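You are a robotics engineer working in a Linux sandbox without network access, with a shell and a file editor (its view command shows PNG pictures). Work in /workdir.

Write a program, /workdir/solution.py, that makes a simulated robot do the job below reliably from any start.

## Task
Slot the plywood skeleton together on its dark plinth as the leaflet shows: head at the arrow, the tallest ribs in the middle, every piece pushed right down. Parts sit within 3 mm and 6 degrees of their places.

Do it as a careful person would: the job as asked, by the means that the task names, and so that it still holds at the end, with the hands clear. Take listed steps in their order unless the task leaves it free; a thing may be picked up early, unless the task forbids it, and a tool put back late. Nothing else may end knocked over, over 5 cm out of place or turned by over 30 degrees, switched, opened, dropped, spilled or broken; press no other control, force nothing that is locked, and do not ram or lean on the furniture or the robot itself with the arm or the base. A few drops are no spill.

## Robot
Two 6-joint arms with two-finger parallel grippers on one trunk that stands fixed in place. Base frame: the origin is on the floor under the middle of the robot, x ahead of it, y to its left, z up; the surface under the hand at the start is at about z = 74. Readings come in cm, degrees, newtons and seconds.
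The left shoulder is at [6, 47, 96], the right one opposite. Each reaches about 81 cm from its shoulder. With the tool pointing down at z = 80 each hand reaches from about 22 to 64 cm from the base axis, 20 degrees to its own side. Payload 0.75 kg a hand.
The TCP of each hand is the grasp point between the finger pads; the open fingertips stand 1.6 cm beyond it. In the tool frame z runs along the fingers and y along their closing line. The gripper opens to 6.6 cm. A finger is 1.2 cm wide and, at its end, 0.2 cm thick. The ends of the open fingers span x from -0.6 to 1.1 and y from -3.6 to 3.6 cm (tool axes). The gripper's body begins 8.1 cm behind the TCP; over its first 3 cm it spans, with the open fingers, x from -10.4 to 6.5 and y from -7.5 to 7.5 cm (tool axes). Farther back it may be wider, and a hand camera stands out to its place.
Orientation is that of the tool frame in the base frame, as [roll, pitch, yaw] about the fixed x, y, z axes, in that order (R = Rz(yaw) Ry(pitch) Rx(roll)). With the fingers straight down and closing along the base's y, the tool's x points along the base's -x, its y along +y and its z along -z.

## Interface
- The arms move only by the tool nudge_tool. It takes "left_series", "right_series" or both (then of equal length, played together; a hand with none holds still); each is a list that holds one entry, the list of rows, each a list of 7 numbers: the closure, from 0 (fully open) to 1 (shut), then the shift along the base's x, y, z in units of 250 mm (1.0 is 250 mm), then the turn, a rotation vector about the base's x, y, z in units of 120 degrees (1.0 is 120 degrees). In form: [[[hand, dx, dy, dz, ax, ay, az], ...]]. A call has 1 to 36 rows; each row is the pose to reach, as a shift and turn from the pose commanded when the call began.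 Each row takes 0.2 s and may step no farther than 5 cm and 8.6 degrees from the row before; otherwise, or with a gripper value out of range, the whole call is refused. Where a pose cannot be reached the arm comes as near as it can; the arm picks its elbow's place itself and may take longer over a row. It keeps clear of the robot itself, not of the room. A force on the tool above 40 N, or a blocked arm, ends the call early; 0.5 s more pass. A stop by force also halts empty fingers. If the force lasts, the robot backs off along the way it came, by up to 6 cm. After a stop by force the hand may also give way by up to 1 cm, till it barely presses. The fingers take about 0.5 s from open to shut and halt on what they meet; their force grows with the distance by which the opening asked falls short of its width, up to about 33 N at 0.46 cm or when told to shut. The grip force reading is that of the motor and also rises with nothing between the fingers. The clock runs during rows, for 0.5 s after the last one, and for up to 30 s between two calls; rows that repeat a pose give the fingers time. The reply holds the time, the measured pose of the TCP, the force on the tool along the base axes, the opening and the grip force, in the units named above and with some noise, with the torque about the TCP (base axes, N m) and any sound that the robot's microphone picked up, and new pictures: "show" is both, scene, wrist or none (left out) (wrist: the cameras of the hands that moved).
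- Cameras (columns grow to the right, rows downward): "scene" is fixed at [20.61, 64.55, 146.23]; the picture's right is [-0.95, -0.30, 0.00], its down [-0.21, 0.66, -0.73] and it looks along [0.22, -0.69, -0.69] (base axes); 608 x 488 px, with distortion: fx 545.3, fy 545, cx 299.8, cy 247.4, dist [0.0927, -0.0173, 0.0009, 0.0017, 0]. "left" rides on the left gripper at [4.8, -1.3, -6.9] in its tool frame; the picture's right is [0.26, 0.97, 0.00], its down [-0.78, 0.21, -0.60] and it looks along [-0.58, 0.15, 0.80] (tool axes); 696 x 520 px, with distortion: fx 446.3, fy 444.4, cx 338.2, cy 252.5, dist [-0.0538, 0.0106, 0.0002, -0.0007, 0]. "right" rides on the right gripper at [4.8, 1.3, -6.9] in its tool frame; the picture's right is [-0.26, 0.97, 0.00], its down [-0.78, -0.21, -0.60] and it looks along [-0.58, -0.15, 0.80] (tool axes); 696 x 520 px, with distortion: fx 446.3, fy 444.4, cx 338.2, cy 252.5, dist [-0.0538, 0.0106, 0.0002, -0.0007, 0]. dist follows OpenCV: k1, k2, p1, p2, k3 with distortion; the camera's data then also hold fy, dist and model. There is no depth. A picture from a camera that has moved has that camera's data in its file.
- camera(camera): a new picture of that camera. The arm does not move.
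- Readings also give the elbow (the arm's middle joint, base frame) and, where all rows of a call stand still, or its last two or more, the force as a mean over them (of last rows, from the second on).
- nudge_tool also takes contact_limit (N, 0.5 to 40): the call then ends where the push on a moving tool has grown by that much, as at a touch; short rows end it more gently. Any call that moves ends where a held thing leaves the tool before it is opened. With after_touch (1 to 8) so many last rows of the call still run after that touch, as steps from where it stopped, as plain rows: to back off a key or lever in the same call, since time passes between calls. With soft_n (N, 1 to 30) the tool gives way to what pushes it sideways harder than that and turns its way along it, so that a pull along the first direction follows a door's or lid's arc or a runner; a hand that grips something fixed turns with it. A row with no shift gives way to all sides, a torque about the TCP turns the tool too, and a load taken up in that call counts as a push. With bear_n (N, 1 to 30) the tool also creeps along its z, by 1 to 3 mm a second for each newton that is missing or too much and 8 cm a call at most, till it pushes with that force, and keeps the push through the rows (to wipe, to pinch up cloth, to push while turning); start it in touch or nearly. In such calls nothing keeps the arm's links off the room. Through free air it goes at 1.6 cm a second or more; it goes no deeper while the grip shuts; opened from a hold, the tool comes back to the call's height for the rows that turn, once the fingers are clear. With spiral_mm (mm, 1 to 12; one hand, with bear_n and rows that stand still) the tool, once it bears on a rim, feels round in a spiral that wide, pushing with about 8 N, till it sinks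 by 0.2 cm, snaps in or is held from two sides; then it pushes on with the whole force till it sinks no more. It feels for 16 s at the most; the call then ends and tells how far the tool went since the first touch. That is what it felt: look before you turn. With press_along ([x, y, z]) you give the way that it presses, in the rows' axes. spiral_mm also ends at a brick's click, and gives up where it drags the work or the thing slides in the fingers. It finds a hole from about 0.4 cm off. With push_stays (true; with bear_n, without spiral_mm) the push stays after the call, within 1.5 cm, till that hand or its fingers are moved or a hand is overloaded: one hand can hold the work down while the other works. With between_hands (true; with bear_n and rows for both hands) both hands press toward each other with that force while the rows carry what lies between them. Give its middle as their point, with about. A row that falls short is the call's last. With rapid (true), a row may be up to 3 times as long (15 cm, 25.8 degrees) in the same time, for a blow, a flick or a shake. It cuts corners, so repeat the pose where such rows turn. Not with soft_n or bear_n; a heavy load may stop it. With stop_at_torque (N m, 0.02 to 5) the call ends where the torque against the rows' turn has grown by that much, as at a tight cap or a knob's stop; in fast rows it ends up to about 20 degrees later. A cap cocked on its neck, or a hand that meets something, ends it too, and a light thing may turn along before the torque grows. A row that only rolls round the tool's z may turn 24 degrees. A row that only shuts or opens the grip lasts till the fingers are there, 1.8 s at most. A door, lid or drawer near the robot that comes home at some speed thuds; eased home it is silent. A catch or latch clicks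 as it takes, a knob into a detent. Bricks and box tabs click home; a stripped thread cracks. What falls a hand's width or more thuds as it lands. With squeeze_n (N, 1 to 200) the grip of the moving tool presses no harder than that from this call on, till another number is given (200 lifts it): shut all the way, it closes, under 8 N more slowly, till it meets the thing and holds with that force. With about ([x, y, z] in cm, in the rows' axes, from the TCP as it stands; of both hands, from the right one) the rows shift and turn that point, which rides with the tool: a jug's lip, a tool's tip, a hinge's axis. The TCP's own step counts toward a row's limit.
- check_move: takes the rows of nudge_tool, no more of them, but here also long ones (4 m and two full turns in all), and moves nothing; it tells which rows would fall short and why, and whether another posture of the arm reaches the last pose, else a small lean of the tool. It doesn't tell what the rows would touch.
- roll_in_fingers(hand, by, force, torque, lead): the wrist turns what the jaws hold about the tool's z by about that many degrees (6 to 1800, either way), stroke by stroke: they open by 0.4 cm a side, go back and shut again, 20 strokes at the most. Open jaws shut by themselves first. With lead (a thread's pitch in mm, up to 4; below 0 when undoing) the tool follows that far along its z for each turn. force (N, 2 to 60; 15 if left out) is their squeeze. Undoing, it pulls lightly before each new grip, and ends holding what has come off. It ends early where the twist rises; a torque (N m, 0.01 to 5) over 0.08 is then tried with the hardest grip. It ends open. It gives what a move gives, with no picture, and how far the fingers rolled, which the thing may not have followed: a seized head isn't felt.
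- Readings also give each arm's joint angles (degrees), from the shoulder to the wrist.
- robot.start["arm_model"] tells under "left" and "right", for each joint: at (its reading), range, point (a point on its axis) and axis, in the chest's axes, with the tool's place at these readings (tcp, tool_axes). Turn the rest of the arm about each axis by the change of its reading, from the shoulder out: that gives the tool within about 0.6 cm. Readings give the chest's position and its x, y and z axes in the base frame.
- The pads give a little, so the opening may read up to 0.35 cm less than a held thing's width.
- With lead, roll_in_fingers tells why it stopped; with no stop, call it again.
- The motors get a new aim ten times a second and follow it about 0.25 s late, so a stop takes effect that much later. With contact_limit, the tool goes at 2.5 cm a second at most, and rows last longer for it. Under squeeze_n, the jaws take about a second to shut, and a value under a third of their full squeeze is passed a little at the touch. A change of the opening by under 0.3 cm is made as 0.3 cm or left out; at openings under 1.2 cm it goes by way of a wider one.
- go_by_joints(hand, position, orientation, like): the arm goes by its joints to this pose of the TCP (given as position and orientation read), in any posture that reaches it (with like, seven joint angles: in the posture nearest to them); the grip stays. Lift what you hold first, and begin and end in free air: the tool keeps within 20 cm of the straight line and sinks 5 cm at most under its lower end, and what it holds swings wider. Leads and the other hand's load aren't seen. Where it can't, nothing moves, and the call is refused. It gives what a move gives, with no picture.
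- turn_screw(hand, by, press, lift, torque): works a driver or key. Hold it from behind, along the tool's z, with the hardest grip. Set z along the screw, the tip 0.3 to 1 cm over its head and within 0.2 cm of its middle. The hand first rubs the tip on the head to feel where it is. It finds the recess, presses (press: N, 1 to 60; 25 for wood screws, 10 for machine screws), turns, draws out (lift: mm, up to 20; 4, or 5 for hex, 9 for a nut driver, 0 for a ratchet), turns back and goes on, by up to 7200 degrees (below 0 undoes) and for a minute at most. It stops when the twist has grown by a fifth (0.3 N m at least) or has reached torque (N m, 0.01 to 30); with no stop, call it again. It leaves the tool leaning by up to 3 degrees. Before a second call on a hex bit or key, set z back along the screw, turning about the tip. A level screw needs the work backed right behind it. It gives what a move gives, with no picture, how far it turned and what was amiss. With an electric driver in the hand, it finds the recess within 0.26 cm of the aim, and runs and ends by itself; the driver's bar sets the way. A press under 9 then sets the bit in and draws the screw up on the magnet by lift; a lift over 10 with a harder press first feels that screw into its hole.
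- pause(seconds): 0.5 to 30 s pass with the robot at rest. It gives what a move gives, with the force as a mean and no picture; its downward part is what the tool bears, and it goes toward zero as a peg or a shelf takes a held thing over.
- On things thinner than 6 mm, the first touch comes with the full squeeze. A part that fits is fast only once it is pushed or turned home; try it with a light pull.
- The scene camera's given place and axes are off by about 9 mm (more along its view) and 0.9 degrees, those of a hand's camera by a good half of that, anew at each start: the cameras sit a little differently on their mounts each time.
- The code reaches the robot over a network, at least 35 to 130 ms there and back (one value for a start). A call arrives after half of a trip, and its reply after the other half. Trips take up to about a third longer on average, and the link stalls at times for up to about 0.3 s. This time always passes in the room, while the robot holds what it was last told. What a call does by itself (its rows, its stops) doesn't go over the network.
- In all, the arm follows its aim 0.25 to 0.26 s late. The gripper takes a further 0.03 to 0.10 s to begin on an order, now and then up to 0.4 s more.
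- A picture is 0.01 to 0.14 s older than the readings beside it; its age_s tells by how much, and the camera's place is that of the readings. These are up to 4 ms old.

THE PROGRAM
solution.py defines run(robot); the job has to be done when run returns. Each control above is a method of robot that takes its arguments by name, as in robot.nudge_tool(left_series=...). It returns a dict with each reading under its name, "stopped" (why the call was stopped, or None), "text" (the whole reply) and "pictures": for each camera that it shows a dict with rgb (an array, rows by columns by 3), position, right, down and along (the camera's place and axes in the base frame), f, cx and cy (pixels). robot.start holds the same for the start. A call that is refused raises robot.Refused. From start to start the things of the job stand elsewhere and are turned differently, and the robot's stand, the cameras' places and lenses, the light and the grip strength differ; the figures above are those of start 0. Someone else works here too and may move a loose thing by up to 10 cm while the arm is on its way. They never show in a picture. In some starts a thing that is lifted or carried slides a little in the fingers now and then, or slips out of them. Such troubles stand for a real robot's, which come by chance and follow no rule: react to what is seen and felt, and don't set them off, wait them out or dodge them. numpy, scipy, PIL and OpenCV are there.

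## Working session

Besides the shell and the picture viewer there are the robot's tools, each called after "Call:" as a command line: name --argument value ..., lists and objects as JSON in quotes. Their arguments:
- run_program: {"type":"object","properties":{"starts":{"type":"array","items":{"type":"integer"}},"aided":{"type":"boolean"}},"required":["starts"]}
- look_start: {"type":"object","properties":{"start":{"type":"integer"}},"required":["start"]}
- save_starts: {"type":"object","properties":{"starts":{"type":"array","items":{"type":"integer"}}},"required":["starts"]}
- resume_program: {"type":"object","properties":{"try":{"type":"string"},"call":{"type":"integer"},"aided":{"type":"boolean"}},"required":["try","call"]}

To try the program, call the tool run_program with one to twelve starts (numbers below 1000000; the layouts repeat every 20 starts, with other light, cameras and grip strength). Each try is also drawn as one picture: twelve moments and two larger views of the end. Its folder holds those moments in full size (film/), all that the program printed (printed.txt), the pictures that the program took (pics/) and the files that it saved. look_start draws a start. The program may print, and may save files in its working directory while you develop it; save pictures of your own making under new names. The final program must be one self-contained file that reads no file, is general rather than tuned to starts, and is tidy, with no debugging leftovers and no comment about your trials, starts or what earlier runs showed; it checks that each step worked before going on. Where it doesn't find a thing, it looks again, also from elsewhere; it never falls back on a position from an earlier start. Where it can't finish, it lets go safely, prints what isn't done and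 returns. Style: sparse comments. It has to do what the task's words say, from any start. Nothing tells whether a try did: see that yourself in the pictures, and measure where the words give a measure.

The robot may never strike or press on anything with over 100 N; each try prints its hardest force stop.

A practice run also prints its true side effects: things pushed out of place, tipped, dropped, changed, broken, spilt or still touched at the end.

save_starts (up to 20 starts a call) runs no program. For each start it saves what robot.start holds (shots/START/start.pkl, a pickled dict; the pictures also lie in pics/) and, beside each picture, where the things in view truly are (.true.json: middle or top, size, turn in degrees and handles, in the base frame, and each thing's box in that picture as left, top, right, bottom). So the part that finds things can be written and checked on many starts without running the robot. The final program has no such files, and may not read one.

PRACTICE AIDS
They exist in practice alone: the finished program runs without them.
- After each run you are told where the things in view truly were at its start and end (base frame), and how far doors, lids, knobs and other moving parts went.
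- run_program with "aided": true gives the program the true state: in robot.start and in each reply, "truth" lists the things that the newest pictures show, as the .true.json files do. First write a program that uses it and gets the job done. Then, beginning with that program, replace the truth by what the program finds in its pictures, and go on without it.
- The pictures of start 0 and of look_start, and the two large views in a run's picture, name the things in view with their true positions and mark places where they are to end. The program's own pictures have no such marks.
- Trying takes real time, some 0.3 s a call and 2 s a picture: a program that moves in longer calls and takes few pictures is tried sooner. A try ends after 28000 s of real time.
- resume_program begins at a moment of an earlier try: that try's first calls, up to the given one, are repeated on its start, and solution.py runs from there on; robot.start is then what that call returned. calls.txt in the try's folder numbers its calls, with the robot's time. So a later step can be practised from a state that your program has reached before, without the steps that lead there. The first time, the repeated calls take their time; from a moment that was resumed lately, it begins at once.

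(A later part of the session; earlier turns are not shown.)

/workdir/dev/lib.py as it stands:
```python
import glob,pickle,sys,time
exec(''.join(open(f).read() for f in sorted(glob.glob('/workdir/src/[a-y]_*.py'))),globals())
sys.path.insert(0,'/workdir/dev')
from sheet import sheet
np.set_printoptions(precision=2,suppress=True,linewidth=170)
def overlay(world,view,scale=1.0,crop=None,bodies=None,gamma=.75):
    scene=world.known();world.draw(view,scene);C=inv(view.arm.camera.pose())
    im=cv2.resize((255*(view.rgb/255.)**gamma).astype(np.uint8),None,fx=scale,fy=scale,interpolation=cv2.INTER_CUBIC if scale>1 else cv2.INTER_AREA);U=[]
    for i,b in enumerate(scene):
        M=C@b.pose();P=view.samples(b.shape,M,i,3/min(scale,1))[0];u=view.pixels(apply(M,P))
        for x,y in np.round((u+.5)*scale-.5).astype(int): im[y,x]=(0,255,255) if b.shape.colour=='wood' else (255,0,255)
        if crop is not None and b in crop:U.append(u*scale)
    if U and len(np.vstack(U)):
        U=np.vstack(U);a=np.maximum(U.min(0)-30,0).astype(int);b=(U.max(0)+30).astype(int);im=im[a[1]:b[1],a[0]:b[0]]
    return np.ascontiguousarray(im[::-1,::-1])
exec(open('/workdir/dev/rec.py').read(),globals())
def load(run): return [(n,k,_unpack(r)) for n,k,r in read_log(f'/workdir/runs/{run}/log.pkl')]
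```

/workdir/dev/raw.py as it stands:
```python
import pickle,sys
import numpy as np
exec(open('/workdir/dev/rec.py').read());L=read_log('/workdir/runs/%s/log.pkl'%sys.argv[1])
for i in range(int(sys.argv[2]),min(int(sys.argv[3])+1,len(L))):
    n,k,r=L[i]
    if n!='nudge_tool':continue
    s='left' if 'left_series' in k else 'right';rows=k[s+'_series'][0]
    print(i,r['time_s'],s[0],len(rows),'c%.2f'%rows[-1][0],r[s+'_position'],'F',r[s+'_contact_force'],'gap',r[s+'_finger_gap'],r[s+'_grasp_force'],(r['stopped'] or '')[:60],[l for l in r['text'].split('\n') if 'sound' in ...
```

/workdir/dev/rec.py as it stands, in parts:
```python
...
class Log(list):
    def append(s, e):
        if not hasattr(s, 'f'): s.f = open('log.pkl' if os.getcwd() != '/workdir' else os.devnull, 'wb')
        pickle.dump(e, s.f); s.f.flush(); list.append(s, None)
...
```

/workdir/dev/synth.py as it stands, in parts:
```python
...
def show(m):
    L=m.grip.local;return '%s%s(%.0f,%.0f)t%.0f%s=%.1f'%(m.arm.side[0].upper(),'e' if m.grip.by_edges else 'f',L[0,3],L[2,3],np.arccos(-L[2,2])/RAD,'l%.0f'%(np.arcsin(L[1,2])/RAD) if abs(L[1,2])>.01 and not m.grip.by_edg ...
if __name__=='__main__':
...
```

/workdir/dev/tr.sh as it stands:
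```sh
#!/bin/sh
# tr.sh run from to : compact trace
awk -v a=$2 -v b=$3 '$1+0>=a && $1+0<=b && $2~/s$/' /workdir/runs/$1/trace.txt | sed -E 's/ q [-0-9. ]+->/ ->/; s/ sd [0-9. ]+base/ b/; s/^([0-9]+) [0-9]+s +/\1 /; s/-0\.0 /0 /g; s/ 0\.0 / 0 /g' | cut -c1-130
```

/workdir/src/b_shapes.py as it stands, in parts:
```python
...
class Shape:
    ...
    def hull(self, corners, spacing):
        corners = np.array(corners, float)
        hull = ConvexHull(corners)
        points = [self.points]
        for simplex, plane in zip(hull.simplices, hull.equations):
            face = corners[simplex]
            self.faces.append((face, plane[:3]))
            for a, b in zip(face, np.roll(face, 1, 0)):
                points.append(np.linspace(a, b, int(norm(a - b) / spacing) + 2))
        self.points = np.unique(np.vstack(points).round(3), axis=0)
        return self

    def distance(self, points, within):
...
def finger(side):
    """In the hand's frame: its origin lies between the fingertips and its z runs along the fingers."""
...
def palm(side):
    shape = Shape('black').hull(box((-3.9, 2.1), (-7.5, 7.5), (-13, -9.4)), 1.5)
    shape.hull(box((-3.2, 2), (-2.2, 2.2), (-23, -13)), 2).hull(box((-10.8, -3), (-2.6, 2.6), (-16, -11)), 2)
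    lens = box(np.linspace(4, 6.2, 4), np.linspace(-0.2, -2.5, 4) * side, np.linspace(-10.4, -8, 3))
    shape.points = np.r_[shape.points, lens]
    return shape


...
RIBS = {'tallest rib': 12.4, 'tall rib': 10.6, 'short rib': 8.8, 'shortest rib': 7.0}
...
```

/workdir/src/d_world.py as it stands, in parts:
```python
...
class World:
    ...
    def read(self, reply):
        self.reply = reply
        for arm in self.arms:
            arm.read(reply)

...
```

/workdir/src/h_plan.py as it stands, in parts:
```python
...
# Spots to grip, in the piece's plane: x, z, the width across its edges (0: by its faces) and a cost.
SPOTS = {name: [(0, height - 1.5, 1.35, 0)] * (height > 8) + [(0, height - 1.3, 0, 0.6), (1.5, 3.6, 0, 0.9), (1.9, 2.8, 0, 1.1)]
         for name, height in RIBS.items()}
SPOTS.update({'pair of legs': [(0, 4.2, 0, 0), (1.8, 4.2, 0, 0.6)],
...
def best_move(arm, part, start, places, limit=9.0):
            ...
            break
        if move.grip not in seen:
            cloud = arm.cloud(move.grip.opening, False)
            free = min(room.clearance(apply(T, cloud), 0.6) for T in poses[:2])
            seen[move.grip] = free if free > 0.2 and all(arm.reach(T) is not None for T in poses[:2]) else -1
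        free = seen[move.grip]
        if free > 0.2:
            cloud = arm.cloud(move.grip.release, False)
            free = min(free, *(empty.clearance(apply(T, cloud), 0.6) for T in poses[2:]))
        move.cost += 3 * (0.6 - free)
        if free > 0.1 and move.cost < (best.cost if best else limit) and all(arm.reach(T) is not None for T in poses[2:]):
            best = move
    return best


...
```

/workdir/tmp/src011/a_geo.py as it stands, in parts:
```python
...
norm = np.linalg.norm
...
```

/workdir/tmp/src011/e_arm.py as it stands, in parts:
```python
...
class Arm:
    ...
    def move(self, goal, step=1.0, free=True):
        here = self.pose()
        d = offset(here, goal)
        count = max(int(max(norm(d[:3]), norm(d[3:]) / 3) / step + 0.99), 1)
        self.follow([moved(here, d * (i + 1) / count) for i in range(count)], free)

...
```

```bash
cd /workdir && grep -n "shortest" runs/010_start3/trace.txt runs/010_start14/trace.txt | cut -c1-100; python dev/raw.py 010_start3 404 440 | cut -c1-110; python dev/raw.py 011_start9 300 335 | cut -c1-90 | grep -v "gap 6.6"
```

```text
runs/010_start3/trace.txt:195:292 431s PICK shortest rib Le(0,6)t0 c0.2
runs/010_start3/trace.txt:215:320 474s PICK shortest rib Le(0,6)t10 c1.1
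runs/010_start14/trace.txt:238:345 491s PICK shortest rib Le(0,6)t20 c1.0
runs/010_start14/trace.txt:273:387 538s PICK shortest rib Le(0,6)t0 c0.2
301 444.3 r 1 c1.00 [48.1, -8.96, 89.9] F [5.3, 2.2, 6.3] gap 1.24 29.1  []
304 445.8 r 1 c1.00 [48.12, -8.96, 89.71] F [14.3, 10.5, -2.4] gap 1.24 28.6  []
305 447.3 r 5 c1.00 [48.16, -8.93, 88.2] F [4.6, 3.9, 5.6] gap 1.24 28.8  []
308 450.1 r 6 c1.00 [48.15, -8.92, 86.79] F [0.9, 0.2, 4.7] gap 1.24 28.4  []
311 452.3 r 3 c1.00 [48.2, -8.88, 86.59] F [0.6, 0.3, 7.6] gap 1.24 29.0  []
312 453.2 r 2 c0.70 [48.23, -8.92, 86.47] F [-4.3, -4.3, -2.3] gap 2.05 0.0  []
313 455.2 r 7 c0.70 [48.32, -8.85, 89.44] F [-3.1, -1.5, -7.3] gap 2.05 0.0  []
315 460.3 l 16 c0.00 [30.01, 33.72, 104.49] F [9.4, -6.8, 3.1] gap 6.59 0.0  []
316 466.5 r 28 c0.70 [31.51, 1.96, 84.1] F [2.0, 4.8, 4.5] gap 2.05 0.1  []
317 467.5 r 2 c0.00 [31.49, 1.89, 84.04] F [-1.4, -10.2, -2.8] gap 6.59 0.1  []
319 469.3 r 2 c0.71 [31.4, 1.92, 84.06] F [-1.3, -6.5, -1.7] gap 1.92 0.1  []
320 470.7 r 4 c0.71 [31.47, 2.0, 82.41] F [1.3, 6.1, 4.4] gap 1.92 0.0  []
321 472.5 r 6 c0.71 [31.42, 2.0, 80.0] F [2.1, 4.8, 4.7] gap 1.92 0.0  []
322 473.5 r 2 c1.00 [31.42, 2.0, 80.03] F [-3.0, -9.4, -1.6] gap 0.51 28.9  []
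323 475.5 r 7 c1.00 [31.41, 2.04, 82.53] F [0.0, 0.9, -7.9] gap 0.51 29.1  []
324 480.3 r 21 c1.00 [44.7, -19.81, 87.64] F [1.9, 3.4, 5.3] gap 0.51 29.1  []
325 485.0 l 20 c0.00 [44.09, -3.92, 94.42] F [-2.2, 1.7, 3.8] gap 6.59 0.0  []
328 487.1 r 2 c1.00 [44.43, -19.85, 86.63] F [2.1, 3.3, 4.6] gap 0.51 29.0  []
331 488.7 r 1 c1.00 [44.47, -19.89, 86.44] F [-8.4, -10.4, 1.4] gap 0.51 28.8  []
332 489.5 r 1 c1.00 [44.45, -19.77, 86.61] F [8.6, 9.0, -4.3] gap 0.51 29.6  []
333 491.4 r 7 c1.00 [44.52, -19.67, 84.93] F [3.1, 3.8, 6.0] gap 0.51 28.9  []
335 492.7 r 1 c1.00 [44.45, -19.73, 84.78] F [8.8, 10.2, -4.9] gap 0.51 29.2  []
```

```bash
cd /workdir && python dev/raw.py 010_start3 296 340 | cut -c1-140 | grep -v "gap 6.[56]" | sed -E 's/F \[[^]]*\]//'; python dev/raw.py 010_start14 349 400 | cut -c1-140 | grep -v "gap 6.[56]"| sed -E 's/F \[[^]]*\]//'
```

```text
296 438.9 l 3 c0.60 [27.54, 31.71, 84.66]  gap 2.66 0.0  []
297 440.7 l 6 c0.60 [27.78, 31.72, 82.25]  gap 2.66 0.0  []
298 441.7 l 2 c1.00 [27.75, 31.74, 82.18]  gap 1.28 21.5  []
299 443.7 l 7 c1.00 [27.6, 31.81, 84.64]  gap 1.28 21.2  []
300 447.9 r 18 c0.60 [30.16, -33.48, 104.26]  gap 2.65 0.0  []
301 452.8 l 21 c1.00 [40.94, 12.29, 90.1]  gap 1.28 20.9  []
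302 456.6 r 15 c0.60 [32.98, -1.3, 95.16]  gap 2.65 0.0  []
306 460.1 l 3 c1.00 [41.14, 12.3, 89.05]  gap 1.28 21.1  []
309 462.9 l 6 c1.00 [41.29, 12.23, 87.41]  gap 1.28 21.2  []
311 464.2 l 1 c1.00 [41.18, 12.24, 87.11]  gap 1.28 21.3  []
312 465.2 l 1 c1.00 [41.19, 12.23, 87.11]  gap 1.28 21.2  []
313 466.0 l 1 c1.00 [41.18, 12.25, 87.11]  gap 1.28 21.4  []
314 467.8 l 6 c1.00 [41.17, 12.1, 85.91]  gap 1.28 20.8  []
316 469.9 l 5 c1.00 [41.3, 11.99, 85.89]  gap 1.24 21.2  []
318 471.5 l 2 c0.60 [41.41, 11.95, 86.0]  gap 2.65 0.0  []
319 473.5 l 7 c0.60 [41.47, 11.97, 89.03]  gap 2.65 0.1  []
322 481.4 l 15 c0.60 [28.32, 17.51, 86.19]  gap 2.65 0.1  []
325 483.8 l 2 c0.60 [28.33, 17.49, 86.17]  gap 2.7 0.0  []
326 484.9 l 3 c0.60 [28.28, 17.58, 84.55]  gap 2.7 0.1  []
327 486.7 l 6 c0.60 [28.19, 17.55, 82.06]  gap 2.7 0.1  []
328 487.7 l 2 c1.00 [28.2, 17.46, 82.08]  gap 1.3 20.7  []
329 489.6 l 7 c1.00 [28.09, 17.49, 83.51]  gap 0.0 16.2 stopped in row 5 (left hand): the held thing left the tool;  []
349 497.8 l 2 c0.60 [34.4, 9.57, 86.13]  gap 2.69 0.1  []
350 499.1 l 3 c0.60 [34.38, 9.48, 84.41]  gap 2.69 0.1  []
351 500.9 l 6 c0.60 [34.37, 9.57, 81.81]  gap 2.69 0.1  []
352 501.9 l 2 c1.00 [34.45, 9.5, 81.9]  gap 1.34 23.5  []
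353 503.9 l 7 c1.00 [34.65, 9.2, 84.47]  gap 1.28 24.0  []
354 508.2 l 18 c1.00 [47.91, 3.21, 90.13]  gap 1.28 23.6  []
358 511.8 l 1 c1.00 [47.74, 2.75, 89.95]  gap 1.28 24.3  []
361 513.5 l 1 c1.00 [47.8, 2.67, 89.23]  gap 1.28 24.0  []
362 514.3 l 1 c1.00 [47.6, 2.92, 89.02]  gap 1.28 23.7  []
363 515.1 l 1 c1.00 [47.63, 2.86, 89.1]  gap 1.28 23.9  []
364 516.1 l 1 c1.00 [47.78, 2.84, 89.28]  gap 1.28 23.6  []
365 516.9 l 1 c1.00 [47.97, 2.68, 89.17]  gap 1.28 23.9  []
366 518.8 l 6 c1.00 [48.0, 2.59, 87.84]  gap 1.28 24.2  []
368 520.0 l 1 c1.00 [48.09, 2.69, 87.79]  gap 1.28 24.0  []
369 520.9 l 1 c1.00 [48.11, 2.73, 87.8]  gap 1.28 23.6  []
370 521.7 l 1 c1.00 [48.06, 2.78, 87.51]  gap 1.28 23.5  []
371 523.5 l 6 c1.00 [48.1, 2.49, 86.85]  gap 1.28 24.3  []
373 525.7 l 5 c1.00 [48.21, 2.48, 89.54]  gap 1.28 24.1  []
376 527.5 l 1 c1.00 [48.12, 2.74, 89.17]  gap 1.28 24.1  []
377 528.4 l 1 c1.00 [48.02, 2.76, 89.18]  gap 1.28 24.1  []
378 529.2 l 1 c1.00 [47.9, 2.86, 89.1]  gap 1.28 24.3  []
379 531.0 l 6 c1.00 [47.91, 2.86, 87.51]  gap 1.28 24.7  []
381 533.2 l 6 c1.00 [47.94, 2.92, 86.34]  gap 1.28 23.7  []
383 535.1 l 4 c1.00 [48.03, 2.97, 85.86]  gap 1.28 23.5  []
385 536.5 l 2 c0.60 [48.02, 3.05, 85.71]  gap 2.66 0.1  []
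386 538.5 l 7 c0.60 [47.89, 3.16, 88.62]  gap 2.66 0.1  []
388 544.3 l 17 c0.60 [34.78, 23.37, 85.98]  gap 2.66 0.1  []
391 546.7 l 2 c0.60 [34.72, 23.26, 85.95]  gap 2.66 0.0  []
392 547.9 l 3 c0.60 [34.74, 23.21, 84.46]  gap 2.66 0.1  []
393 549.7 l 6 c0.60 [34.72, 23.05, 82.04]  gap 2.66 0.0  []
394 550.5 l 1 c0.60 [34.76, 23.17, 81.98]  gap 2.66 0.0  []
395 551.5 l 2 c1.00 [34.8, 23.19, 82.03]  gap 1.31 24.1  []
396 553.5 l 7 c1.00 [34.79, 23.17, 84.52]  gap 1.31 23.8  []
397 558.2 l 20 c1.00 [34.18, 6.35, 84.37]  gap 1.31 23.7  []
```

```bash
cd /workdir && python dev/raw.py 010_start14 397 430 | cut -c1-160 | grep -v "gap 6.[56]"| sed -E 's/F \[[^]]*\]//'; dev/tr.sh 010_start14 396 430;  dev/tr.sh 010_start3 320 330
```

```text
397 558.2 l 20 c1.00 [34.18, 6.35, 84.37]  gap 1.31 23.7  []
401 563.2 l 2 c1.00 [34.34, 6.38, 83.3]  gap 1.31 24.0  []
404 564.6 l 1 c1.00 [34.29, 6.24, 83.22]  gap 1.31 23.7  []
405 565.5 l 1 c1.00 [34.08, 6.39, 83.19]  gap 1.31 24.1  []
406 566.3 l 1 c1.00 [34.28, 6.21, 83.26]  gap 1.31 24.6  []
407 567.1 l 1 c1.00 [34.23, 6.17, 83.27]  gap 1.31 24.8  []
408 567.9 l 1 c1.00 [34.19, 6.21, 83.27]  gap 1.31 24.2  []
409 569.9 l 7 c1.00 [34.19, 6.71, 82.74]  gap 1.31 23.9  []
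411 571.9 l 7 c1.00 [34.16, 6.11, 82.3]  gap 0.0 18.8 stopped in row 4 (left hand): the held thing left the tool;  []
396 gap 1.31 0 1.1 -0.1 |0.1 0 -0.0
396 PUT rack 0 -12.6
397 mv18 lag -0.4 1.7 0 -> -0.9 -1.4 24.1 |-9.9 0.4 -0.4
399 see r 9-88 err -2.4 -1.6 23.0 |-9.8 1.7 0.2 b 34.68 18.72 -1.4
400 see l 8--9 err -2.4 -0.8 23.0 |-9.4 1.8 -0.3 b 34.66 18.76 -1.4
401 mv1 lag 1.9 1.2 -0.1 -> 2.1 -1.7 13.8 |-9.8 -0.2 0.0
402 see r 9-89 err 2.3 -2.0 13.8 |-9.8 -0.3 0 b 34.66 18.77 -1.4
403 see l 9--9 err 2.0 -1.6 13.8 |-9.6 -0.2 -0.1 b 34.67 18.77 -1.3
404 mv1 lag 1.2 -0.4 0 -> 1.5 -3.7 13.0 |-10.1 -0.2 0.0
405 mv1 lag -1.0 1.2 -0.3 -> -1.4 -1.8 12.7 |-9.8 0.4 -0.0
406 mv1 lag 1.1 -0.8 0.4 -> 1.3 -4.3 13.4 |-10.3 -0.1 0.0
407 mv1 lag 0.7 -1.1 0.5 -> 0.9 -4.6 13.5 |-10.2 -0.2 0.0
408 mv1 lag 0.2 -0.7 0.5 -> 0.4 -4.0 13.5 |-10.1 -0.1 0.0
409 mv6 lag 0 -1.0 3.1 -> 0.1 1.1 8.1 |-10.0 0 0.2
410 see r 9-88 err 0.7 -0.5 8.7 |-10.4 -0.3 0.6 b 34.66 18.76 -1.4
320 see r 96899999-99 err -0.1 0.5 0.6 |1.3 -0.1 0 b 41.08 5.70 -86.8
320 PICK shortest rib Le(0,6)t10 c1.1
324 see l 9--9
```

```bash
cd /workdir && python - <<'E'
def sub(f,a,b):
    s=open(f).read(); assert s.count(a)==1,(f,a); open(f,'w').write(s.replace(a,b))
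sub('src/h_plan.py','''SPOTS = {name: [(0, height - 1.5, 1.35, 0)] * (height > 8) + [(0, height - 1.3, 0, 0.6), (1.5, 3.6, 0, 0.9), (1.9, 2.8, 0, 1.1)]
         for name, height in RIBS.items()}''','''SPOTS = {name: [(0, height - 1.5, 1.35, 0) if height > 8 else (0, height - 0.75, 0, 0.8),
                (0, height - 1.3, 0, 0.6), (1.5, 3.6, 0, 0.9), (1.9, 2.8, 0, 1.1)] for name, height in RIBS.items()}''')
sub('src/h_plan.py','''        move.cost += 3 * (0.6 - free)
        if free > 0.1 and''','''        move.cost += 3 * (0.6 - free) + 6 * max(0.1 - free, 0)
        if free > -0.15 and''')
sub('src/h_plan.py','''            free = min(free, *(empty''','''            free = min(free, *(empty''')
E
sed -i "s/(%.0f,%.0f)t%.0f%s=/(%.0f,%.1f)t%.0f%s=/" dev/synth.py; (python dev/synth.py 3 7 8 12 & python dev/synth.py 16 19 1 0; wait) 2>&1 | awk '{print $1,$2,$12,$13}'
```

```text
3 6s Lf(0,5.7)t0=2.3 Lf(2,3.6)t35=2.9
16 9s Lf(2,3.6)t30=2.9 Lf(2,3.6)t45=3.8
7 4s Lf(0,5.7)t0=2.3 Lf(2,3.6)t30=2.9
19 6s Rf(0,5.7)t0=2.3 Lf(2,3.6)t30=2.8
8 13s Lf(0,5.7)t0=2.3 Lf(0,6.2)t20=3.6
1 12s Rf(0,5.7)t0=2.3 Lf(0,6.2)t30=3.9
0 5s Rf(-2,3.6)t30=2.1 Lf(-2,3.6)t30=2.1
12 9s Lf(0,5.7)t0=2.4 Lf(0,5.7)t0=0.8>Rf(0,5.7)t0=2.5
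```

```bash
cd /workdir && python - <<'E'
def sub(f,a,b):
    s=open(f).read(); assert s.count(a)==1,(f,a); open(f,'w').write(s.replace(a,b))
sub('src/b_shapes.py','''        points = [self.points]
        for simplex, plane in zip(hull.simplices, hull.equations):
            face = corners[simplex]
            self.faces.append((face, plane[:3]))
            for a, b in zip(face, np.roll(face, 1, 0)):
                points.append(np.linspace(a, b, int(norm(a - b) / spacing) + 2))
        self.points = np.unique(np.vstack(points).round(3), axis=0)
        return self
''','''        rims, insides = [corners], []
        for simplex, plane in zip(hull.simplices, hull.equations):
            a, b, c = corners[simplex]
            self.faces.append((corners[simplex], plane[:3]))
            rims += [np.linspace(p, q, 25) for p, q in ((a, b), (b, c), (c, a))]
            insides += [np.linspace(p, c, 25) for p in np.linspace(a, b, 25)]
        points = np.vstack(rims + insides)
        self.points = np.r_[self.points, points[np.unique(np.round(points / spacing), axis=0, return_index=True)[1]]]
        return self
''')
E
python - <<'E'
import glob
exec(''.join(open(f).read() for f in sorted(glob.glob('/workdir/src/[a-e]_*.py'))))
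print(len(finger(1).points),len(palm(1).points))
exec(''.join(open(f).read() for f in sorted(glob.glob('/workdir/tmp/src011/[a-e]_*.py'))))
print(len(finger(1).points),len(palm(1).points))
E
(python dev/synth.py 3 7 8 12 & python dev/synth.py 16 19 1 0; wait) 2>&1 | awk '{print $1,$2,$12,$13}'
```

```text
209 322
181 296
3 5s Lf(2,3.6)t25=3.0 Lf(2,3.6)t25=3.0
16 9s Lf(2,3.6)t25=2.9 Lf(2,3.6)t45=3.8
7 5s Lf(2,3.6)t25=2.9 Lf(2,3.6)t25=3.1
19 9s Lf(-2,2.8)t15=2.8 Lf(0,5.7)t10=1.1>Rf(-2,2.8)t15=2.6
1 8s Rf(2,3.6)t25=3.0 Lf(0,5.7)t5=0.9>Rf(2,3.6)t25=3.1
0 4s Rf(-2,3.6)t25=2.1 Lf(-2,3.6)t25=2.2
8 27s Lf(0,6.2)t20=3.7 Lf(0,6.2)t20=4.0
12 10s Lf(-2,2.8)t15=2.7 Rf(0,6.2)t20=3.7
```

Call:
run_program --starts '[3,8,1,2,4,6,10,11,12,13]'

```text
start 3: the program ran to its end; ended at 1025 s after 759 calls; force stops 0; side effects: dn skull0 is still touched; picture: runs/013_start3/film.png
truly, at the start (base frame, cm): dark plinth middle [41.6, 5.8, 74.7], turned -86.0 degrees; pair of legs middle [28.4, 14.2, 78.0], turned -88.0 degrees; pair of legs middle [26.5, -3.1, 78.0], turned -90.0 degrees; backbone middle [58.0, 7.8, 77.0], turned -99.0 degrees; shortest rib middle [27.7, 32.2, 78.0], turned -88.0 degrees; short rib middle [26.4, -17.5, 78.9], turned -90.0 degrees; tall rib middle [28.1, 21.4, 79.8], turned -88.0 degrees; tallest rib middle [27.4, 39.4, 80.7], turned -88.0 degrees; tallest rib middle [26.4, -10.3, 80.7], turned -90.0 degrees; tall rib middle [26.4, -21.1, 79.8], turned -90.0 degrees; short rib middle [28.0, 25.0, 78.9], turned -88.0 degrees; shortest rib middle [28.2, 17.8, 78.0], turned -88.0 degrees; tail bone middle [27.6, 35.8, 76.5], turned -88.0 degrees; tail bone middle [26.4, -13.9, 76.5], turned -90.0 degrees; neck crosspiece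 middle [26.5, -6.7, 75.9], turned -90.0 degrees; skull half middle [27.8, 28.6, 76.3], turned 2.0 degrees
truly, at the end (base frame, cm): dark plinth middle [41.6, 5.8, 74.7], turned -87.0 degrees; pair of legs middle [41.1, 14.9, 78.0], turned -87.0 degrees; pair of legs middle [41.3, -3.1, 79.0], turned -88.0 degrees; backbone middle [41.2, 4.9, 81.3], turned -90.0 degrees; shortest rib middle [41.2, -0.9, 82.3], turned 90.0 degrees; short rib middle [41.2, 1.2, 83.1], turned -90.0 degrees; tall rib middle [41.1, 9.2, 83.6], turned -90.0 degrees; tallest rib middle [41.2, 7.2, 84.6], turned -90.0 degrees; tallest rib middle [41.2, 5.2, 84.7], turned -90.0 degrees; tall rib middle [41.2, 3.2, 83.9], turned -90.0 degrees; short rib middle [41.1, 11.2, 82.6], turned -89.0 degrees; shortest rib middle [41.1, 13.1, 81.6], turned 92.0 degrees; tail bone middle [41.3, -5.5, 82.3], turned 90.0 degrees; tail bone middle [41.3, -7.9, 81.4], turned -90.0 degrees; neck crosspiece middle [41.1, 19.5, 83.1], turned -90.0 degrees; skull half middle [39.6, 20.9, 86.6], turned -87.0 degrees
<run_path>.Trouble: the skull half does not go in
real 1310 cpu 143

start 8: the program ran to its end; ended at 230 s after 144 calls; force stops 0; side effects: dn rib3 is still touched; picture: runs/013_start8/film.png
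truly, at the start (base frame, cm): dark plinth middle [43.3, 5.8, 74.7], turned -97.0 degrees; pair of legs middle [26.5, 12.1, 78.0], turned -93.0 degrees; pair of legs middle [27.0, 3.8, 78.0], turned -85.0 degrees; backbone middle [56.4, 4.8, 77.0], turned -87.0 degrees; shortest rib middle [27.5, 30.0, 78.0], turned -93.0 degrees; short rib middle [28.1, -10.5, 78.9], turned -85.0 degrees; tall rib middle [26.9, 19.3, 79.8], turned -93.0 degrees; tallest rib middle [27.8, 37.2, 80.7], turned -93.0 degrees; tallest rib middle [27.5, -3.4, 80.7], turned -85.0 degrees; tall rib middle [28.4, -14.1, 79.8], turned -85.0 degrees; short rib middle [27.1, 22.8, 78.9], turned -93.0 degrees; shortest rib middle [26.7, 15.7, 78.0], turned -93.0 degrees; tail bone middle [27.6, 33.6, 76.5], turned -93.0 degrees; tail bone middle [27.8, -7.0, 76.5], turned -85.0 degrees; neck crosspiece middle [27.2, 0.2, 75.9], turned -85.0 degrees; skull half middle [27.2, 26.4, 76.3], turned -3.0 degrees
truly, at the end (base frame, cm): dark plinth middle [43.3, 5.8, 74.7], turned -97.0 degrees; pair of legs middle [44.4, 14.7, 78.0], turned -97.0 degrees; pair of legs middle [42.3, -3.2, 78.0], turned -97.0 degrees; backbone middle [43.2, 4.6, 80.8], turned -97.0 degrees; shortest rib middle [27.5, 30.0, 78.0], turned -93.0 degrees; short rib middle [28.1, -10.5, 78.9], turned -85.0 degrees; tall rib middle [26.9, 19.3, 79.8], turned -93.0 degrees; tallest rib middle [27.9, 37.2, 83.3], turned -93.0 degrees; tallest rib middle [43.4, 6.7, 84.2], turned -97.0 degrees; tall rib middle [28.4, -14.1, 79.8], turned -85.0 degrees; short rib middle [27.1, 22.8, 78.9], turned -93.0 degrees; shortest rib middle [26.7, 15.7, 78.0], turned -93.0 degrees; tail bone middle [27.6, 33.6, 76.5], turned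 -93.0 degrees; tail bone middle [27.8, -7.0, 76.5], turned -85.0 degrees; neck crosspiece middle [27.2, 0.2, 75.9], turned -85.0 degrees; skull half middle [27.2, 26.4, 76.3], turned -3.0 degrees
<run_path>.Trouble: the left arm finds no free way
real 264 cpu 28

start 1: the program ran to its end; ended at 201 s after 116 calls; force stops 0; side effects: none; picture: runs/013_start1/film.png
truly, at the start (base frame, cm): dark plinth middle [42.8, -9.0, 74.7], turned -87.0 degrees; pair of legs middle [27.5, -5.7, 78.0], turned -92.0 degrees; pair of legs middle [28.4, -13.0, 78.0], turned -90.0 degrees; backbone middle [53.8, -4.4, 77.0], turned -95.0 degrees; shortest rib middle [28.0, 12.3, 78.0], turned -92.0 degrees; short rib middle [28.4, -27.4, 78.9], turned -90.0 degrees; tall rib middle [27.7, 1.5, 79.8], turned -92.0 degrees; tallest rib middle [28.2, 19.5, 80.7], turned -92.0 degrees; tallest rib middle [28.4, -20.2, 80.7], turned -90.0 degrees; tall rib middle [28.3, -31.0, 79.8], turned -90.0 degrees; short rib middle [27.8, 5.1, 78.9], turned -92.0 degrees; shortest rib middle [27.6, -2.1, 78.0], turned -92.0 degrees; tail bone middle [28.1, 15.9, 76.5], turned -92.0 degrees; tail bone middle [28.4, -23.8, 76.5], turned -90.0 degrees; neck crosspiece middle [28.4, -16.6, 75.9], turned -90.0 degrees; skull half middle [27.9, 8.7, 76.3], turned -2.0 degrees
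truly, at the end (base frame, cm): dark plinth middle [42.8, -9.0, 74.7], turned -87.0 degrees; pair of legs middle [42.4, 0.0, 78.0], turned -87.0 degrees; pair of legs middle [43.2, -18.0, 78.0], turned -87.0 degrees; backbone middle [42.8, -10.2, 80.8], turned -87.0 degrees; shortest rib middle [28.0, 12.3, 78.0], turned -92.0 degrees; short rib middle [28.4, -27.4, 78.9], turned -90.0 degrees; tall rib middle [27.7, 1.5, 79.8], turned -92.0 degrees; tallest rib middle [28.2, 19.5, 80.7], turned -92.0 degrees; tallest rib middle [28.4, -20.2, 80.7], turned -90.0 degrees; tall rib middle [28.3, -31.0, 79.8], turned -90.0 degrees; short rib middle [27.8, 5.1, 78.9], turned -92.0 degrees; shortest rib middle [27.6, -2.1, 78.0], turned -92.0 degrees; tail bone middle [28.1, 15.9, 76.5], turned -92.0 degrees; tail bone middle [28.4, -23.8, 76.5], turned -90.0 degrees; neck crosspiece middle [28.4, -16.6, 75.9], turned -90.0 degrees; skull half middle [27.9, 8.7, 76.3], turned -2.0 degrees
<run_path>.Trouble: the fingers did not close on the tallest rib
real 242 cpu 26

start 2: the program ran to its end; ended at 328 s after 201 calls; force stops 0; side effects: dn rib5 is still touched; picture: runs/013_start2/film.png
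truly, at the start (base frame, cm): dark plinth middle [51.9, -4.1, 74.7], turned -89.0 degrees; pair of legs middle [36.8, -6.5, 78.0], turned -90.0 degrees; pair of legs middle [37.6, -12.2, 78.0], turned -86.0 degrees; backbone middle [63.2, -8.5, 77.0], turned -83.0 degrees; shortest rib middle [36.8, 11.5, 78.0], turned -90.0 degrees; short rib middle [38.6, -26.6, 78.9], turned -86.0 degrees; tall rib middle [36.8, 0.7, 79.8], turned -90.0 degrees; tallest rib middle [36.8, 18.7, 80.7], turned -90.0 degrees; tallest rib middle [38.1, -19.4, 80.7], turned -86.0 degrees; tall rib middle [38.8, -30.2, 79.8], turned -86.0 degrees; short rib middle [36.8, 4.3, 78.9], turned -90.0 degrees; shortest rib middle [36.8, -2.9, 78.0], turned -90.0 degrees; tail bone middle [36.8, 15.1, 76.5], turned -90.0 degrees; tail bone middle [38.4, -23.0, 76.5], turned -86.0 degrees; neck crosspiece middle [37.9, -15.8, 75.9], turned -86.0 degrees; skull half middle [36.8, 7.9, 76.3], turned 0.0 degrees
truly, at the end (base frame, cm): dark plinth middle [51.9, -4.1, 74.7], turned -89.0 degrees; pair of legs middle [51.7, 4.9, 78.0], turned -89.0 degrees; pair of legs middle [52.2, -13.1, 78.0], turned -89.0 degrees; backbone middle [52.0, -5.3, 80.8], turned -89.0 degrees; shortest rib middle [36.8, 11.5, 78.0], turned -90.0 degrees; short rib middle [38.6, -26.6, 78.9], turned -86.0 degrees; tall rib middle [52.1, -7.1, 83.3], turned -89.0 degrees; tallest rib middle [52.0, -3.1, 84.2], turned -89.0 degrees; tallest rib middle [52.0, -5.1, 84.2], turned -89.0 degrees; tall rib middle [39.1, -30.2, 82.5], turned -87.0 degrees; short rib middle [36.8, 4.3, 78.9], turned -90.0 degrees; shortest rib middle [36.8, -2.9, 78.0], turned -90.0 degrees; tail bone middle [36.8, 15.1, 76.5],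 turned -90.0 degrees; tail bone middle [38.4, -23.0, 76.5], turned -86.0 degrees; neck crosspiece middle [37.9, -15.8, 75.9], turned -86.0 degrees; skull half middle [36.8, 7.9, 76.3], turned 0.0 degrees
<run_path>.Trouble: the right arm finds no free way
real 399 cpu 41

start 4: the program ran to its end; ended at 329 s after 225 calls; force stops 0; side effects: none; picture: runs/013_start4/film.png
truly, at the start (base frame, cm): dark plinth middle [48.8, 11.8, 74.7], turned -94.0 degrees; pair of legs middle [34.0, 19.0, 78.0], turned -92.0 degrees; pair of legs middle [33.5, 2.7, 78.0], turned -87.0 degrees; backbone middle [58.8, 7.8, 77.0], turned -90.0 degrees; shortest rib middle [34.6, 36.9, 78.0], turned -92.0 degrees; short rib middle [34.3, -11.7, 78.9], turned -87.0 degrees; tall rib middle [34.2, 26.1, 79.8], turned -92.0 degrees; tallest rib middle [34.9, 44.1, 80.7], turned -92.0 degrees; tallest rib middle [33.9, -4.5, 80.7], turned -87.0 degrees; tall rib middle [34.6, -15.3, 79.8], turned -87.0 degrees; short rib middle [34.4, 29.7, 78.9], turned -92.0 degrees; shortest rib middle [34.1, 22.6, 78.0], turned -92.0 degrees; tail bone middle [34.8, 40.5, 76.5], turned -92.0 degrees; tail bone middle [34.1, -8.1, 76.5], turned -87.0 degrees; neck crosspiece middle [33.7, -0.9, 75.9], turned -87.0 degrees; skull half middle [34.4, 33.3, 76.3], turned -2.0 degrees
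truly, at the end (base frame, cm): dark plinth middle [48.8, 11.8, 74.7], turned -94.0 degrees; pair of legs middle [49.5, 20.8, 78.0], turned -94.0 degrees; pair of legs middle [48.1, 2.8, 78.0], turned -94.0 degrees; backbone middle [48.7, 10.6, 80.8], turned -94.0 degrees; shortest rib middle [34.6, 36.9, 78.0], turned -92.0 degrees; short rib middle [34.3, -11.7, 78.9], turned -87.0 degrees; tall rib middle [34.1, 23.9, 79.9], turned -92.0 degrees; tallest rib middle [48.9, 12.8, 84.2], turned -94.0 degrees; tallest rib middle [48.8, 10.8, 84.2], turned -94.0 degrees; tall rib middle [34.6, -15.3, 79.8], turned -87.0 degrees; short rib middle [34.4, 29.7, 78.9], turned -92.0 degrees; shortest rib middle [34.1, 22.6, 78.0], turned -92.0 degrees; tail bone middle [34.8, 40.5, 76.5], turned -92.0 degrees; tail bone middle [34.1, -8.1, 76.5], turned -87.0 degrees; neck crosspiece middle [33.7, -0.9, 75.9], turned -87.0 degrees; skull half middle [34.4, 33.3, 76.3], turned -2.0 degrees
<run_path>.Trouble: the left arm was stopped: stopped in row 6 (left hand): the held thing left the tool; the commanded pose is now the measured one
real 401 cpu 38

start 6: the program ran to its end; ended at 407 s after 263 calls; force stops 0; side effects: dn rib5 is still touched; picture: runs/013_start6/film.png
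truly, at the start (base frame, cm): dark plinth middle [48.3, -4.2, 74.7], turned -85.0 degrees; pair of legs middle [33.5, 0.4, 78.0], turned -95.0 degrees; pair of legs middle [33.2, -9.5, 78.0], turned -94.0 degrees; backbone middle [59.2, -3.1, 77.0], turned -84.0 degrees; shortest rib middle [34.9, 18.3, 78.0], turned -95.0 degrees; short rib middle [32.2, -23.9, 78.9], turned -94.0 degrees; tall rib middle [34.0, 7.5, 79.8], turned -95.0 degrees; tallest rib middle [35.5, 25.5, 80.7], turned -95.0 degrees; tallest rib middle [32.7, -16.7, 80.7], turned -94.0 degrees; tall rib middle [31.9, -27.5, 79.8], turned -94.0 degrees; short rib middle [34.3, 11.1, 78.9], turned -95.0 degrees; shortest rib middle [33.7, 3.9, 78.0], turned -95.0 degrees; tail bone middle [35.2, 21.9, 76.5], turned -95.0 degrees; tail bone middle [32.4, -20.3, 76.5], turned -94.0 degrees; neck crosspiece middle [32.9, -13.1, 75.9], turned -94.0 degrees; skull half middle [34.6, 14.7, 76.3], turned -5.0 degrees
truly, at the end (base frame, cm): dark plinth middle [48.3, -4.2, 74.7], turned -84.0 degrees; pair of legs middle [47.5, 4.8, 78.0], turned -84.0 degrees; pair of legs middle [49.2, -13.1, 78.0], turned -84.0 degrees; backbone middle [48.5, -5.3, 80.8], turned -84.0 degrees; shortest rib middle [34.9, 18.3, 78.0], turned -95.0 degrees; short rib middle [32.2, -23.9, 78.9], turned -94.0 degrees; tall rib middle [48.7, -7.1, 83.3], turned -85.0 degrees; tallest rib middle [48.3, -3.1, 84.2], turned -86.0 degrees; tallest rib middle [48.5, -5.2, 84.2], turned -84.0 degrees; tall rib middle [32.0, -27.5, 82.5], turned -94.0 degrees; short rib middle [34.3, 11.1, 78.9], turned -95.0 degrees; shortest rib middle [33.7, 3.9, 78.0], turned -95.0 degrees; tail bone middle [35.2, 21.9, 76.5],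 turned -95.0 degrees; tail bone middle [32.4, -20.3, 76.5], turned -94.0 degrees; neck crosspiece middle [32.9, -13.1, 75.9], turned -94.0 degrees; skull half middle [34.6, 14.7, 76.3], turned -5.0 degrees
<run_path>.Trouble: the right arm finds no free way
real 518 cpu 47

start 10: the program ran to its end; ended at 393 s after 290 calls; force stops 0; side effects: dn rib5 is still touched; picture: runs/013_start10/film.png
truly, at the start (base frame, cm): dark plinth middle [48.8, -6.3, 74.7], turned -95.0 degrees; pair of legs middle [32.4, -8.4, 78.0], turned -94.0 degrees; pair of legs middle [34.9, -20.5, 78.0], turned -92.0 degrees; backbone middle [60.0, -12.3, 77.0], turned -93.0 degrees; shortest rib middle [33.7, 9.6, 78.0], turned -94.0 degrees; short rib middle [34.5, -34.9, 78.9], turned -92.0 degrees; tall rib middle [32.9, -1.2, 79.8], turned -94.0 degrees; tallest rib middle [34.1, 16.8, 80.7], turned -94.0 degrees; tallest rib middle [34.7, -27.7, 80.7], turned -92.0 degrees; tall rib middle [34.4, -38.5, 79.8], turned -92.0 degrees; short rib middle [33.2, 2.4, 78.9], turned -94.0 degrees; shortest rib middle [32.7, -4.8, 78.0], turned -94.0 degrees; tail bone middle [33.9, 13.2, 76.5], turned -94.0 degrees; tail bone middle [34.6, -31.3, 76.5], turned -92.0 degrees; neck crosspiece middle [34.8, -24.1, 75.9], turned -92.0 degrees; skull half middle [33.4, 6.0, 76.3], turned -4.0 degrees
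truly, at the end (base frame, cm): dark plinth middle [48.8, -6.3, 74.7], turned -95.0 degrees; pair of legs middle [48.0, -15.3, 78.0], turned -95.0 degrees; pair of legs middle [49.6, 2.7, 78.0], turned -95.0 degrees; backbone middle [48.6, -7.5, 80.8], turned -95.0 degrees; shortest rib middle [33.7, 9.6, 78.0], turned -94.0 degrees; short rib middle [34.5, -34.9, 78.9], turned -92.0 degrees; tall rib middle [48.5, -9.3, 83.3], turned -95.0 degrees; tallest rib middle [48.9, -5.3, 84.2], turned -95.0 degrees; tallest rib middle [48.7, -7.3, 84.2], turned -96.0 degrees; tall rib middle [34.6, -38.6, 82.3], turned -92.0 degrees; short rib middle [33.2, 2.4, 78.9], turned -94.0 degrees; shortest rib middle [32.7, -4.8, 78.0], turned -94.0 degrees; tail bone middle [33.9, 13.2, 76.5], turned -94.0 degrees; tail bone middle [34.6, -31.3, 76.5], turned -92.0 degrees; neck crosspiece middle [34.8, -24.1, 75.9], turned -92.0 degrees; skull half middle [33.4, 6.0, 76.3], turned -4.0 degrees
<run_path>.Trouble: the right arm finds no free way
real 505 cpu 46

start 11: the program ran to its end; ended at 495 s after 356 calls; force stops 0; side effects: dn rib6 is still touched; picture: runs/013_start11/film.png
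truly, at the start (base frame, cm): dark plinth middle [48.1, -12.0, 74.7], turned -82.0 degrees; pair of legs middle [32.9, -5.4, 78.0], turned -89.0 degrees; pair of legs middle [34.7, -12.2, 78.0], turned -98.0 degrees; backbone middle [59.8, -4.4, 77.0], turned -82.0 degrees; shortest rib middle [32.5, 12.6, 78.0], turned -89.0 degrees; short rib middle [32.7, -26.5, 78.9], turned -98.0 degrees; tall rib middle [32.7, 1.8, 79.8], turned -89.0 degrees; tallest rib middle [32.4, 19.7, 80.7], turned -89.0 degrees; tallest rib middle [33.7, -19.3, 80.7], turned -98.0 degrees; tall rib middle [32.2, -30.0, 79.8], turned -98.0 degrees; short rib middle [32.6, 5.4, 78.9], turned -89.0 degrees; shortest rib middle [32.8, -1.8, 78.0], turned -89.0 degrees; tail bone middle [32.4, 16.2, 76.5], turned -89.0 degrees; tail bone middle [33.2, -22.9, 76.5], turned -98.0 degrees; neck crosspiece middle [34.2, -15.8, 75.9], turned -98.0 degrees; skull half middle [32.5, 9.0, 76.3], turned 1.0 degrees
truly, at the end (base frame, cm): dark plinth middle [48.1, -12.0, 74.7], turned -82.0 degrees; pair of legs middle [49.3, -20.9, 78.0], turned -82.0 degrees; pair of legs middle [46.9, -3.0, 78.0], turned -82.0 degrees; backbone middle [48.3, -13.1, 80.8], turned -82.0 degrees; shortest rib middle [32.5, 12.6, 78.0], turned -89.0 degrees; short rib middle [48.8, -16.9, 82.4], turned -82.0 degrees; tall rib middle [48.5, -14.9, 83.3], turned -82.0 degrees; tallest rib middle [48.0, -11.0, 84.2], turned -83.0 degrees; tallest rib middle [48.3, -13.0, 84.2], turned -82.0 degrees; tall rib middle [47.7, -9.0, 83.3], turned -82.0 degrees; short rib middle [32.7, 5.3, 81.5], turned -89.0 degrees; shortest rib middle [32.8, -1.8, 78.0], turned -89.0 degrees; tail bone middle [32.4, 16.2, 76.5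], turned -89.0 degrees; tail bone middle [33.2, -22.9, 76.5], turned -98.0 degrees; neck crosspiece middle [34.2, -15.8, 75.9], turned -98.0 degrees; skull half middle [32.5, 9.0, 76.3], turned 1.0 degrees
<run_path>.Trouble: the right arm finds no free way
real 647 cpu 65

start 12: the program ran to its end; ended at 991 s after 674 calls; force stops 0; side effects: dn skull1 is still touched; picture: runs/013_start12/film.png
truly, at the start (base frame, cm): dark plinth middle [42.1, 0.5, 74.7], turned -83.0 degrees; pair of legs middle [28.2, 0.8, 78.0], turned -91.0 degrees; pair of legs middle [27.1, -8.2, 78.0], turned -89.0 degrees; backbone middle [55.0, 3.6, 77.0], turned -85.0 degrees; shortest rib middle [28.7, 18.8, 78.0], turned -91.0 degrees; short rib middle [27.3, -22.6, 78.9], turned -89.0 degrees; tall rib middle [28.4, 8.0, 79.8], turned -91.0 degrees; tallest rib middle [28.9, 26.0, 80.7], turned -91.0 degrees; tallest rib middle [27.2, -15.4, 80.7], turned -89.0 degrees; tall rib middle [27.3, -26.2, 79.8], turned -89.0 degrees; short rib middle [28.5, 11.6, 78.9], turned -91.0 degrees; shortest rib middle [28.3, 4.4, 78.0], turned -91.0 degrees; tail bone middle [28.8, 22.4, 76.5], turned -91.0 degrees; tail bone middle [27.2, -19.0, 76.5], turned -89.0 degrees; neck crosspiece middle [27.2, -11.8, 75.9], turned -89.0 degrees; skull half middle [28.5, 15.2, 76.3], turned -1.0 degrees
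truly, at the end (base frame, cm): dark plinth middle [42.2, 0.5, 74.7], turned -83.0 degrees; pair of legs middle [41.1, 9.6, 78.8], turned -84.0 degrees; pair of legs middle [41.5, -9.2, 78.9], turned -89.0 degrees; backbone middle [41.3, -0.4, 82.2], turned -89.0 degrees; shortest rib middle [41.2, 7.8, 82.4], turned -90.0 degrees; short rib middle [41.4, -4.1, 84.0], turned -89.0 degrees; tall rib middle [41.2, 3.9, 84.4], turned -89.0 degrees; tallest rib middle [41.3, 2.0, 85.5], turned -89.0 degrees; tallest rib middle [41.3, 0.0, 85.6], turned -89.0 degrees; tall rib middle [41.3, -2.1, 84.8], turned -89.0 degrees; short rib middle [41.2, 5.9, 83.4], turned -89.0 degrees; shortest rib middle [41.4, -6.1, 83.2], turned -89.0 degrees; tail bone middle [41.5, -10.8, 83.2], turned -89.0 degrees; tail bone middle [41.5, -13.2, 82.4], turned -89.0 degrees; neck crosspiece middle [41.1, 14.3, 83.7], turned -85.0 degrees; skull half middle [42.4, 15.7, 84.3], turned -85.0 degrees
<run_path>.Trouble: the skull half does not go in
real 1288 cpu 159

start 13: the program ran to its end; ended at 880 s after 631 calls; force stops 0; side effects: none; picture: runs/013_start13/film.png
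truly, at the start (base frame, cm): dark plinth middle [48.2, 7.3, 74.7], turned -98.0 degrees; pair of legs middle [32.0, 6.2, 78.0], turned -89.0 degrees; pair of legs middle [32.3, 0.5, 78.0], turned -92.0 degrees; backbone middle [59.3, 7.6, 77.0], turned -92.0 degrees; shortest rib middle [31.6, 24.2, 78.0], turned -89.0 degrees; short rib middle [31.9, -13.9, 78.9], turned -92.0 degrees; tall rib middle [31.8, 13.4, 79.8], turned -89.0 degrees; tallest rib middle [31.4, 31.4, 80.7], turned -89.0 degrees; tallest rib middle [32.1, -6.7, 80.7], turned -92.0 degrees; tall rib middle [31.8, -17.5, 79.8], turned -92.0 degrees; short rib middle [31.7, 17.0, 78.9], turned -89.0 degrees; shortest rib middle [31.9, 9.8, 78.0], turned -89.0 degrees; tail bone middle [31.5, 27.8, 76.5], turned -89.0 degrees; tail bone middle [32.0, -10.3, 76.5], turned -92.0 degrees; neck crosspiece middle [32.2, -3.1, 75.9], turned -92.0 degrees; skull half middle [31.6, 20.6, 76.3], turned 1.0 degrees
truly, at the end (base frame, cm): dark plinth middle [48.2, 7.3, 74.7], turned -98.0 degrees; pair of legs middle [47.0, -1.6, 78.0], turned -98.0 degrees; pair of legs middle [49.4, 16.2, 78.0], turned -98.0 degrees; backbone middle [48.0, 6.1, 80.8], turned -98.0 degrees; shortest rib middle [47.3, 0.3, 81.5], turned -98.0 degrees; short rib middle [47.5, 2.3, 82.4], turned -98.0 degrees; tall rib middle [48.6, 10.2, 83.3], turned -98.0 degrees; tallest rib middle [48.3, 8.3, 84.2], turned -98.0 degrees; tallest rib middle [48.0, 6.3, 84.2], turned -98.0 degrees; tall rib middle [47.8, 4.3, 83.3], turned -98.0 degrees; short rib middle [48.9, 12.3, 82.4], turned -98.0 degrees; shortest rib middle [49.1, 14.2, 81.5], turned -100.0 degrees; tail bone middle [46.6, -4.2, 81.2], turned -98.0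 degrees; tail bone middle [46.3, -6.6, 80.2], turned -98.0 degrees; neck crosspiece middle [50.0, 20.6, 82.6], turned -98.0 degrees; skull half middle [48.7, 22.0, 83.3], turned -98.0 degrees
real 1061 cpu 104
```

```bash
cd /workdir && sort -k3 -n tmp/mem.txt | grep Mem | tail -1; grep -v Mem tmp/mem.txt | sort -n | tail -1; for s in 8 2 6 10 11; do echo == $s; grep -E "^[0-9]+ [0-9]+s" runs/013_start$s/trace.txt | tail -4 | cut -c1-100; grep -E "File .* in (arrive|watch|pick|make_way|park|run)$" runs/013_start$s/trace.txt | awk '{print $NF}' | tr '\n' ' '; done; echo; dev/tr.sh 013_start1 105 120; python dev/raw.py 013_start1 108 116; dev/tr.sh 013_start4 212 230;  python dev/raw.py 013_start4 218 226
```

```text
Mem:            3984        2879         732          13         601        1105
4.24 1.74 0.96 2/179 3951
== 8
136 216s PICK tallest rib Le(0,11)t20 c0.4
139 222s  see l 98999999
144 230s  gap 1.22 0.0 0.7 0.3 |-0.1 0.0 -0.0
144 230s PUT plinth 1.0 0.0
run run run arrive == 2
192 310s PICK tall rib Re(0,9)t40 c1.7
195 316s  see r 99-9-9
200 324s  gap 1.22 -0.0 -0.5 -0.7 |-0.1 0.0 0.0
200 324s PUT plinth -3.0 0.0
run run run arrive == 6
254 388s PICK tall rib Re(0,9)t30 c1.1
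257 394s  see r 98-7-7
262 402s  gap 1.20 -0.0 -0.5 -0.6 |-0.1 0.0 -0.0
262 402s PUT plinth -3.0 0.0
run run run arrive == 10
281 376s PICK tall rib Re(0,9)t25 c1.0
284 382s  see r 9999-8
289 389s  gap 1.22 0.0 -0.6 0.3 |-0.2 0.0 -0.0
289 389s PUT plinth -3.0 0.0
run run run arrive == 11
347 477s PICK short rib Re(0,7)t10 c0.6
351 487s  see r 8-8999
356 495s  gap 1.23 0.0 0.3 -1.6 |0.1 0.0 0.0
356 495s PUT plinth -5.0 0.0
run run run arrive 
107 see l X998 err 0.2 0.1 -0.1 |0.3 0.1 -0.1 b 43.64 -8.77 -86.9
107 PICK tallest rib Re(0,11)t10 c0.2
111 see r 8699--86
108 188.8 l 18 c0.00 [30.28, 34.4, 104.18] F [9.4, -6.0, 2.0] gap 6.6 0.1  []
109 192.2 r 14 c0.81 [28.2, 0.85, 90.69] F [-3.6, -9.4, 1.0] gap 1.22 0.0  []
110 193.7 r 2 c0.00 [28.17, 0.92, 90.71] F [-0.5, -1.9, -2.1] gap 6.56 0.2  []
112 195.3 r 2 c0.60 [28.12, 0.96, 90.73] F [-0.5, 2.2, -0.6] gap 2.65 0.1  []
113 196.8 r 4 c0.60 [28.15, 1.21, 89.26] F [1.2, 3.2, 4.2] gap 2.65 0.0  []
114 197.7 r 1 c0.60 [28.27, 0.9, 89.13] F [4.2, 9.2, 0.4] gap 2.65 0.1  []
115 199.5 r 6 c0.60 [28.18, 1.1, 86.73] F [1.4, 1.7, 5.4] gap 2.65 0.0  []
116 200.5 r 2 c1.00 [28.18, 1.09, 86.69] F [0.6, 3.5, -0.9] gap 0.0 25.6  []
212 see l 9-8-98 err 0.9 0.2 1.4 |0 -0.1 0.1 b 48.97 12.15 -93.8
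213 see r 879999 err 0.8 0.2 1.2 |-0.3 -0.1 0.1 b 48.96 12.01 -94.1
214 mv2 lag 0.7 0.1 2.4 -> 0.8 -0.2 -0.6 |-0.3 -0.1 0.1
217 see r 989999 err 0.4 0.1 -0.2 |0.4 -0.4 0.3 b 48.93 12.01 -94.0
217 PICK tall rib Le(0,9)t10 c0.3
220 see l 9-9---9
218 320.2 l 16 c0.70 [34.21, 26.23, 89.14] F [1.7, -0.2, 6.0] gap 2.02 0.1  []
219 321.8 l 2 c0.00 [34.25, 26.23, 89.09] F [-1.5, 1.4, -2.4] gap 6.56 0.1  []
221 323.2 l 2 c0.60 [34.25, 26.22, 89.1] F [-1.1, 1.9, -2.9] gap 2.66 0.1  []
222 324.4 l 3 c0.60 [34.21, 26.13, 87.8] F [0.5, -0.1, 5.9] gap 2.66 0.0  []
223 326.2 l 6 c0.60 [34.29, 26.07, 85.39] F [0.9, -0.5, 5.5] gap 2.66 0.1  []
224 327.2 l 2 c1.00 [34.3, 26.09, 85.35] F [3.8, -1.9, 0.0] gap 1.24 25.3  []
225 329.4 l 7 c1.00 [34.33, 26.1, 87.54] F [0.6, -0.8, 0.9] gap 0.0 19.7 stopped in row 6 (left hand): the held thing left the tool;  []
```

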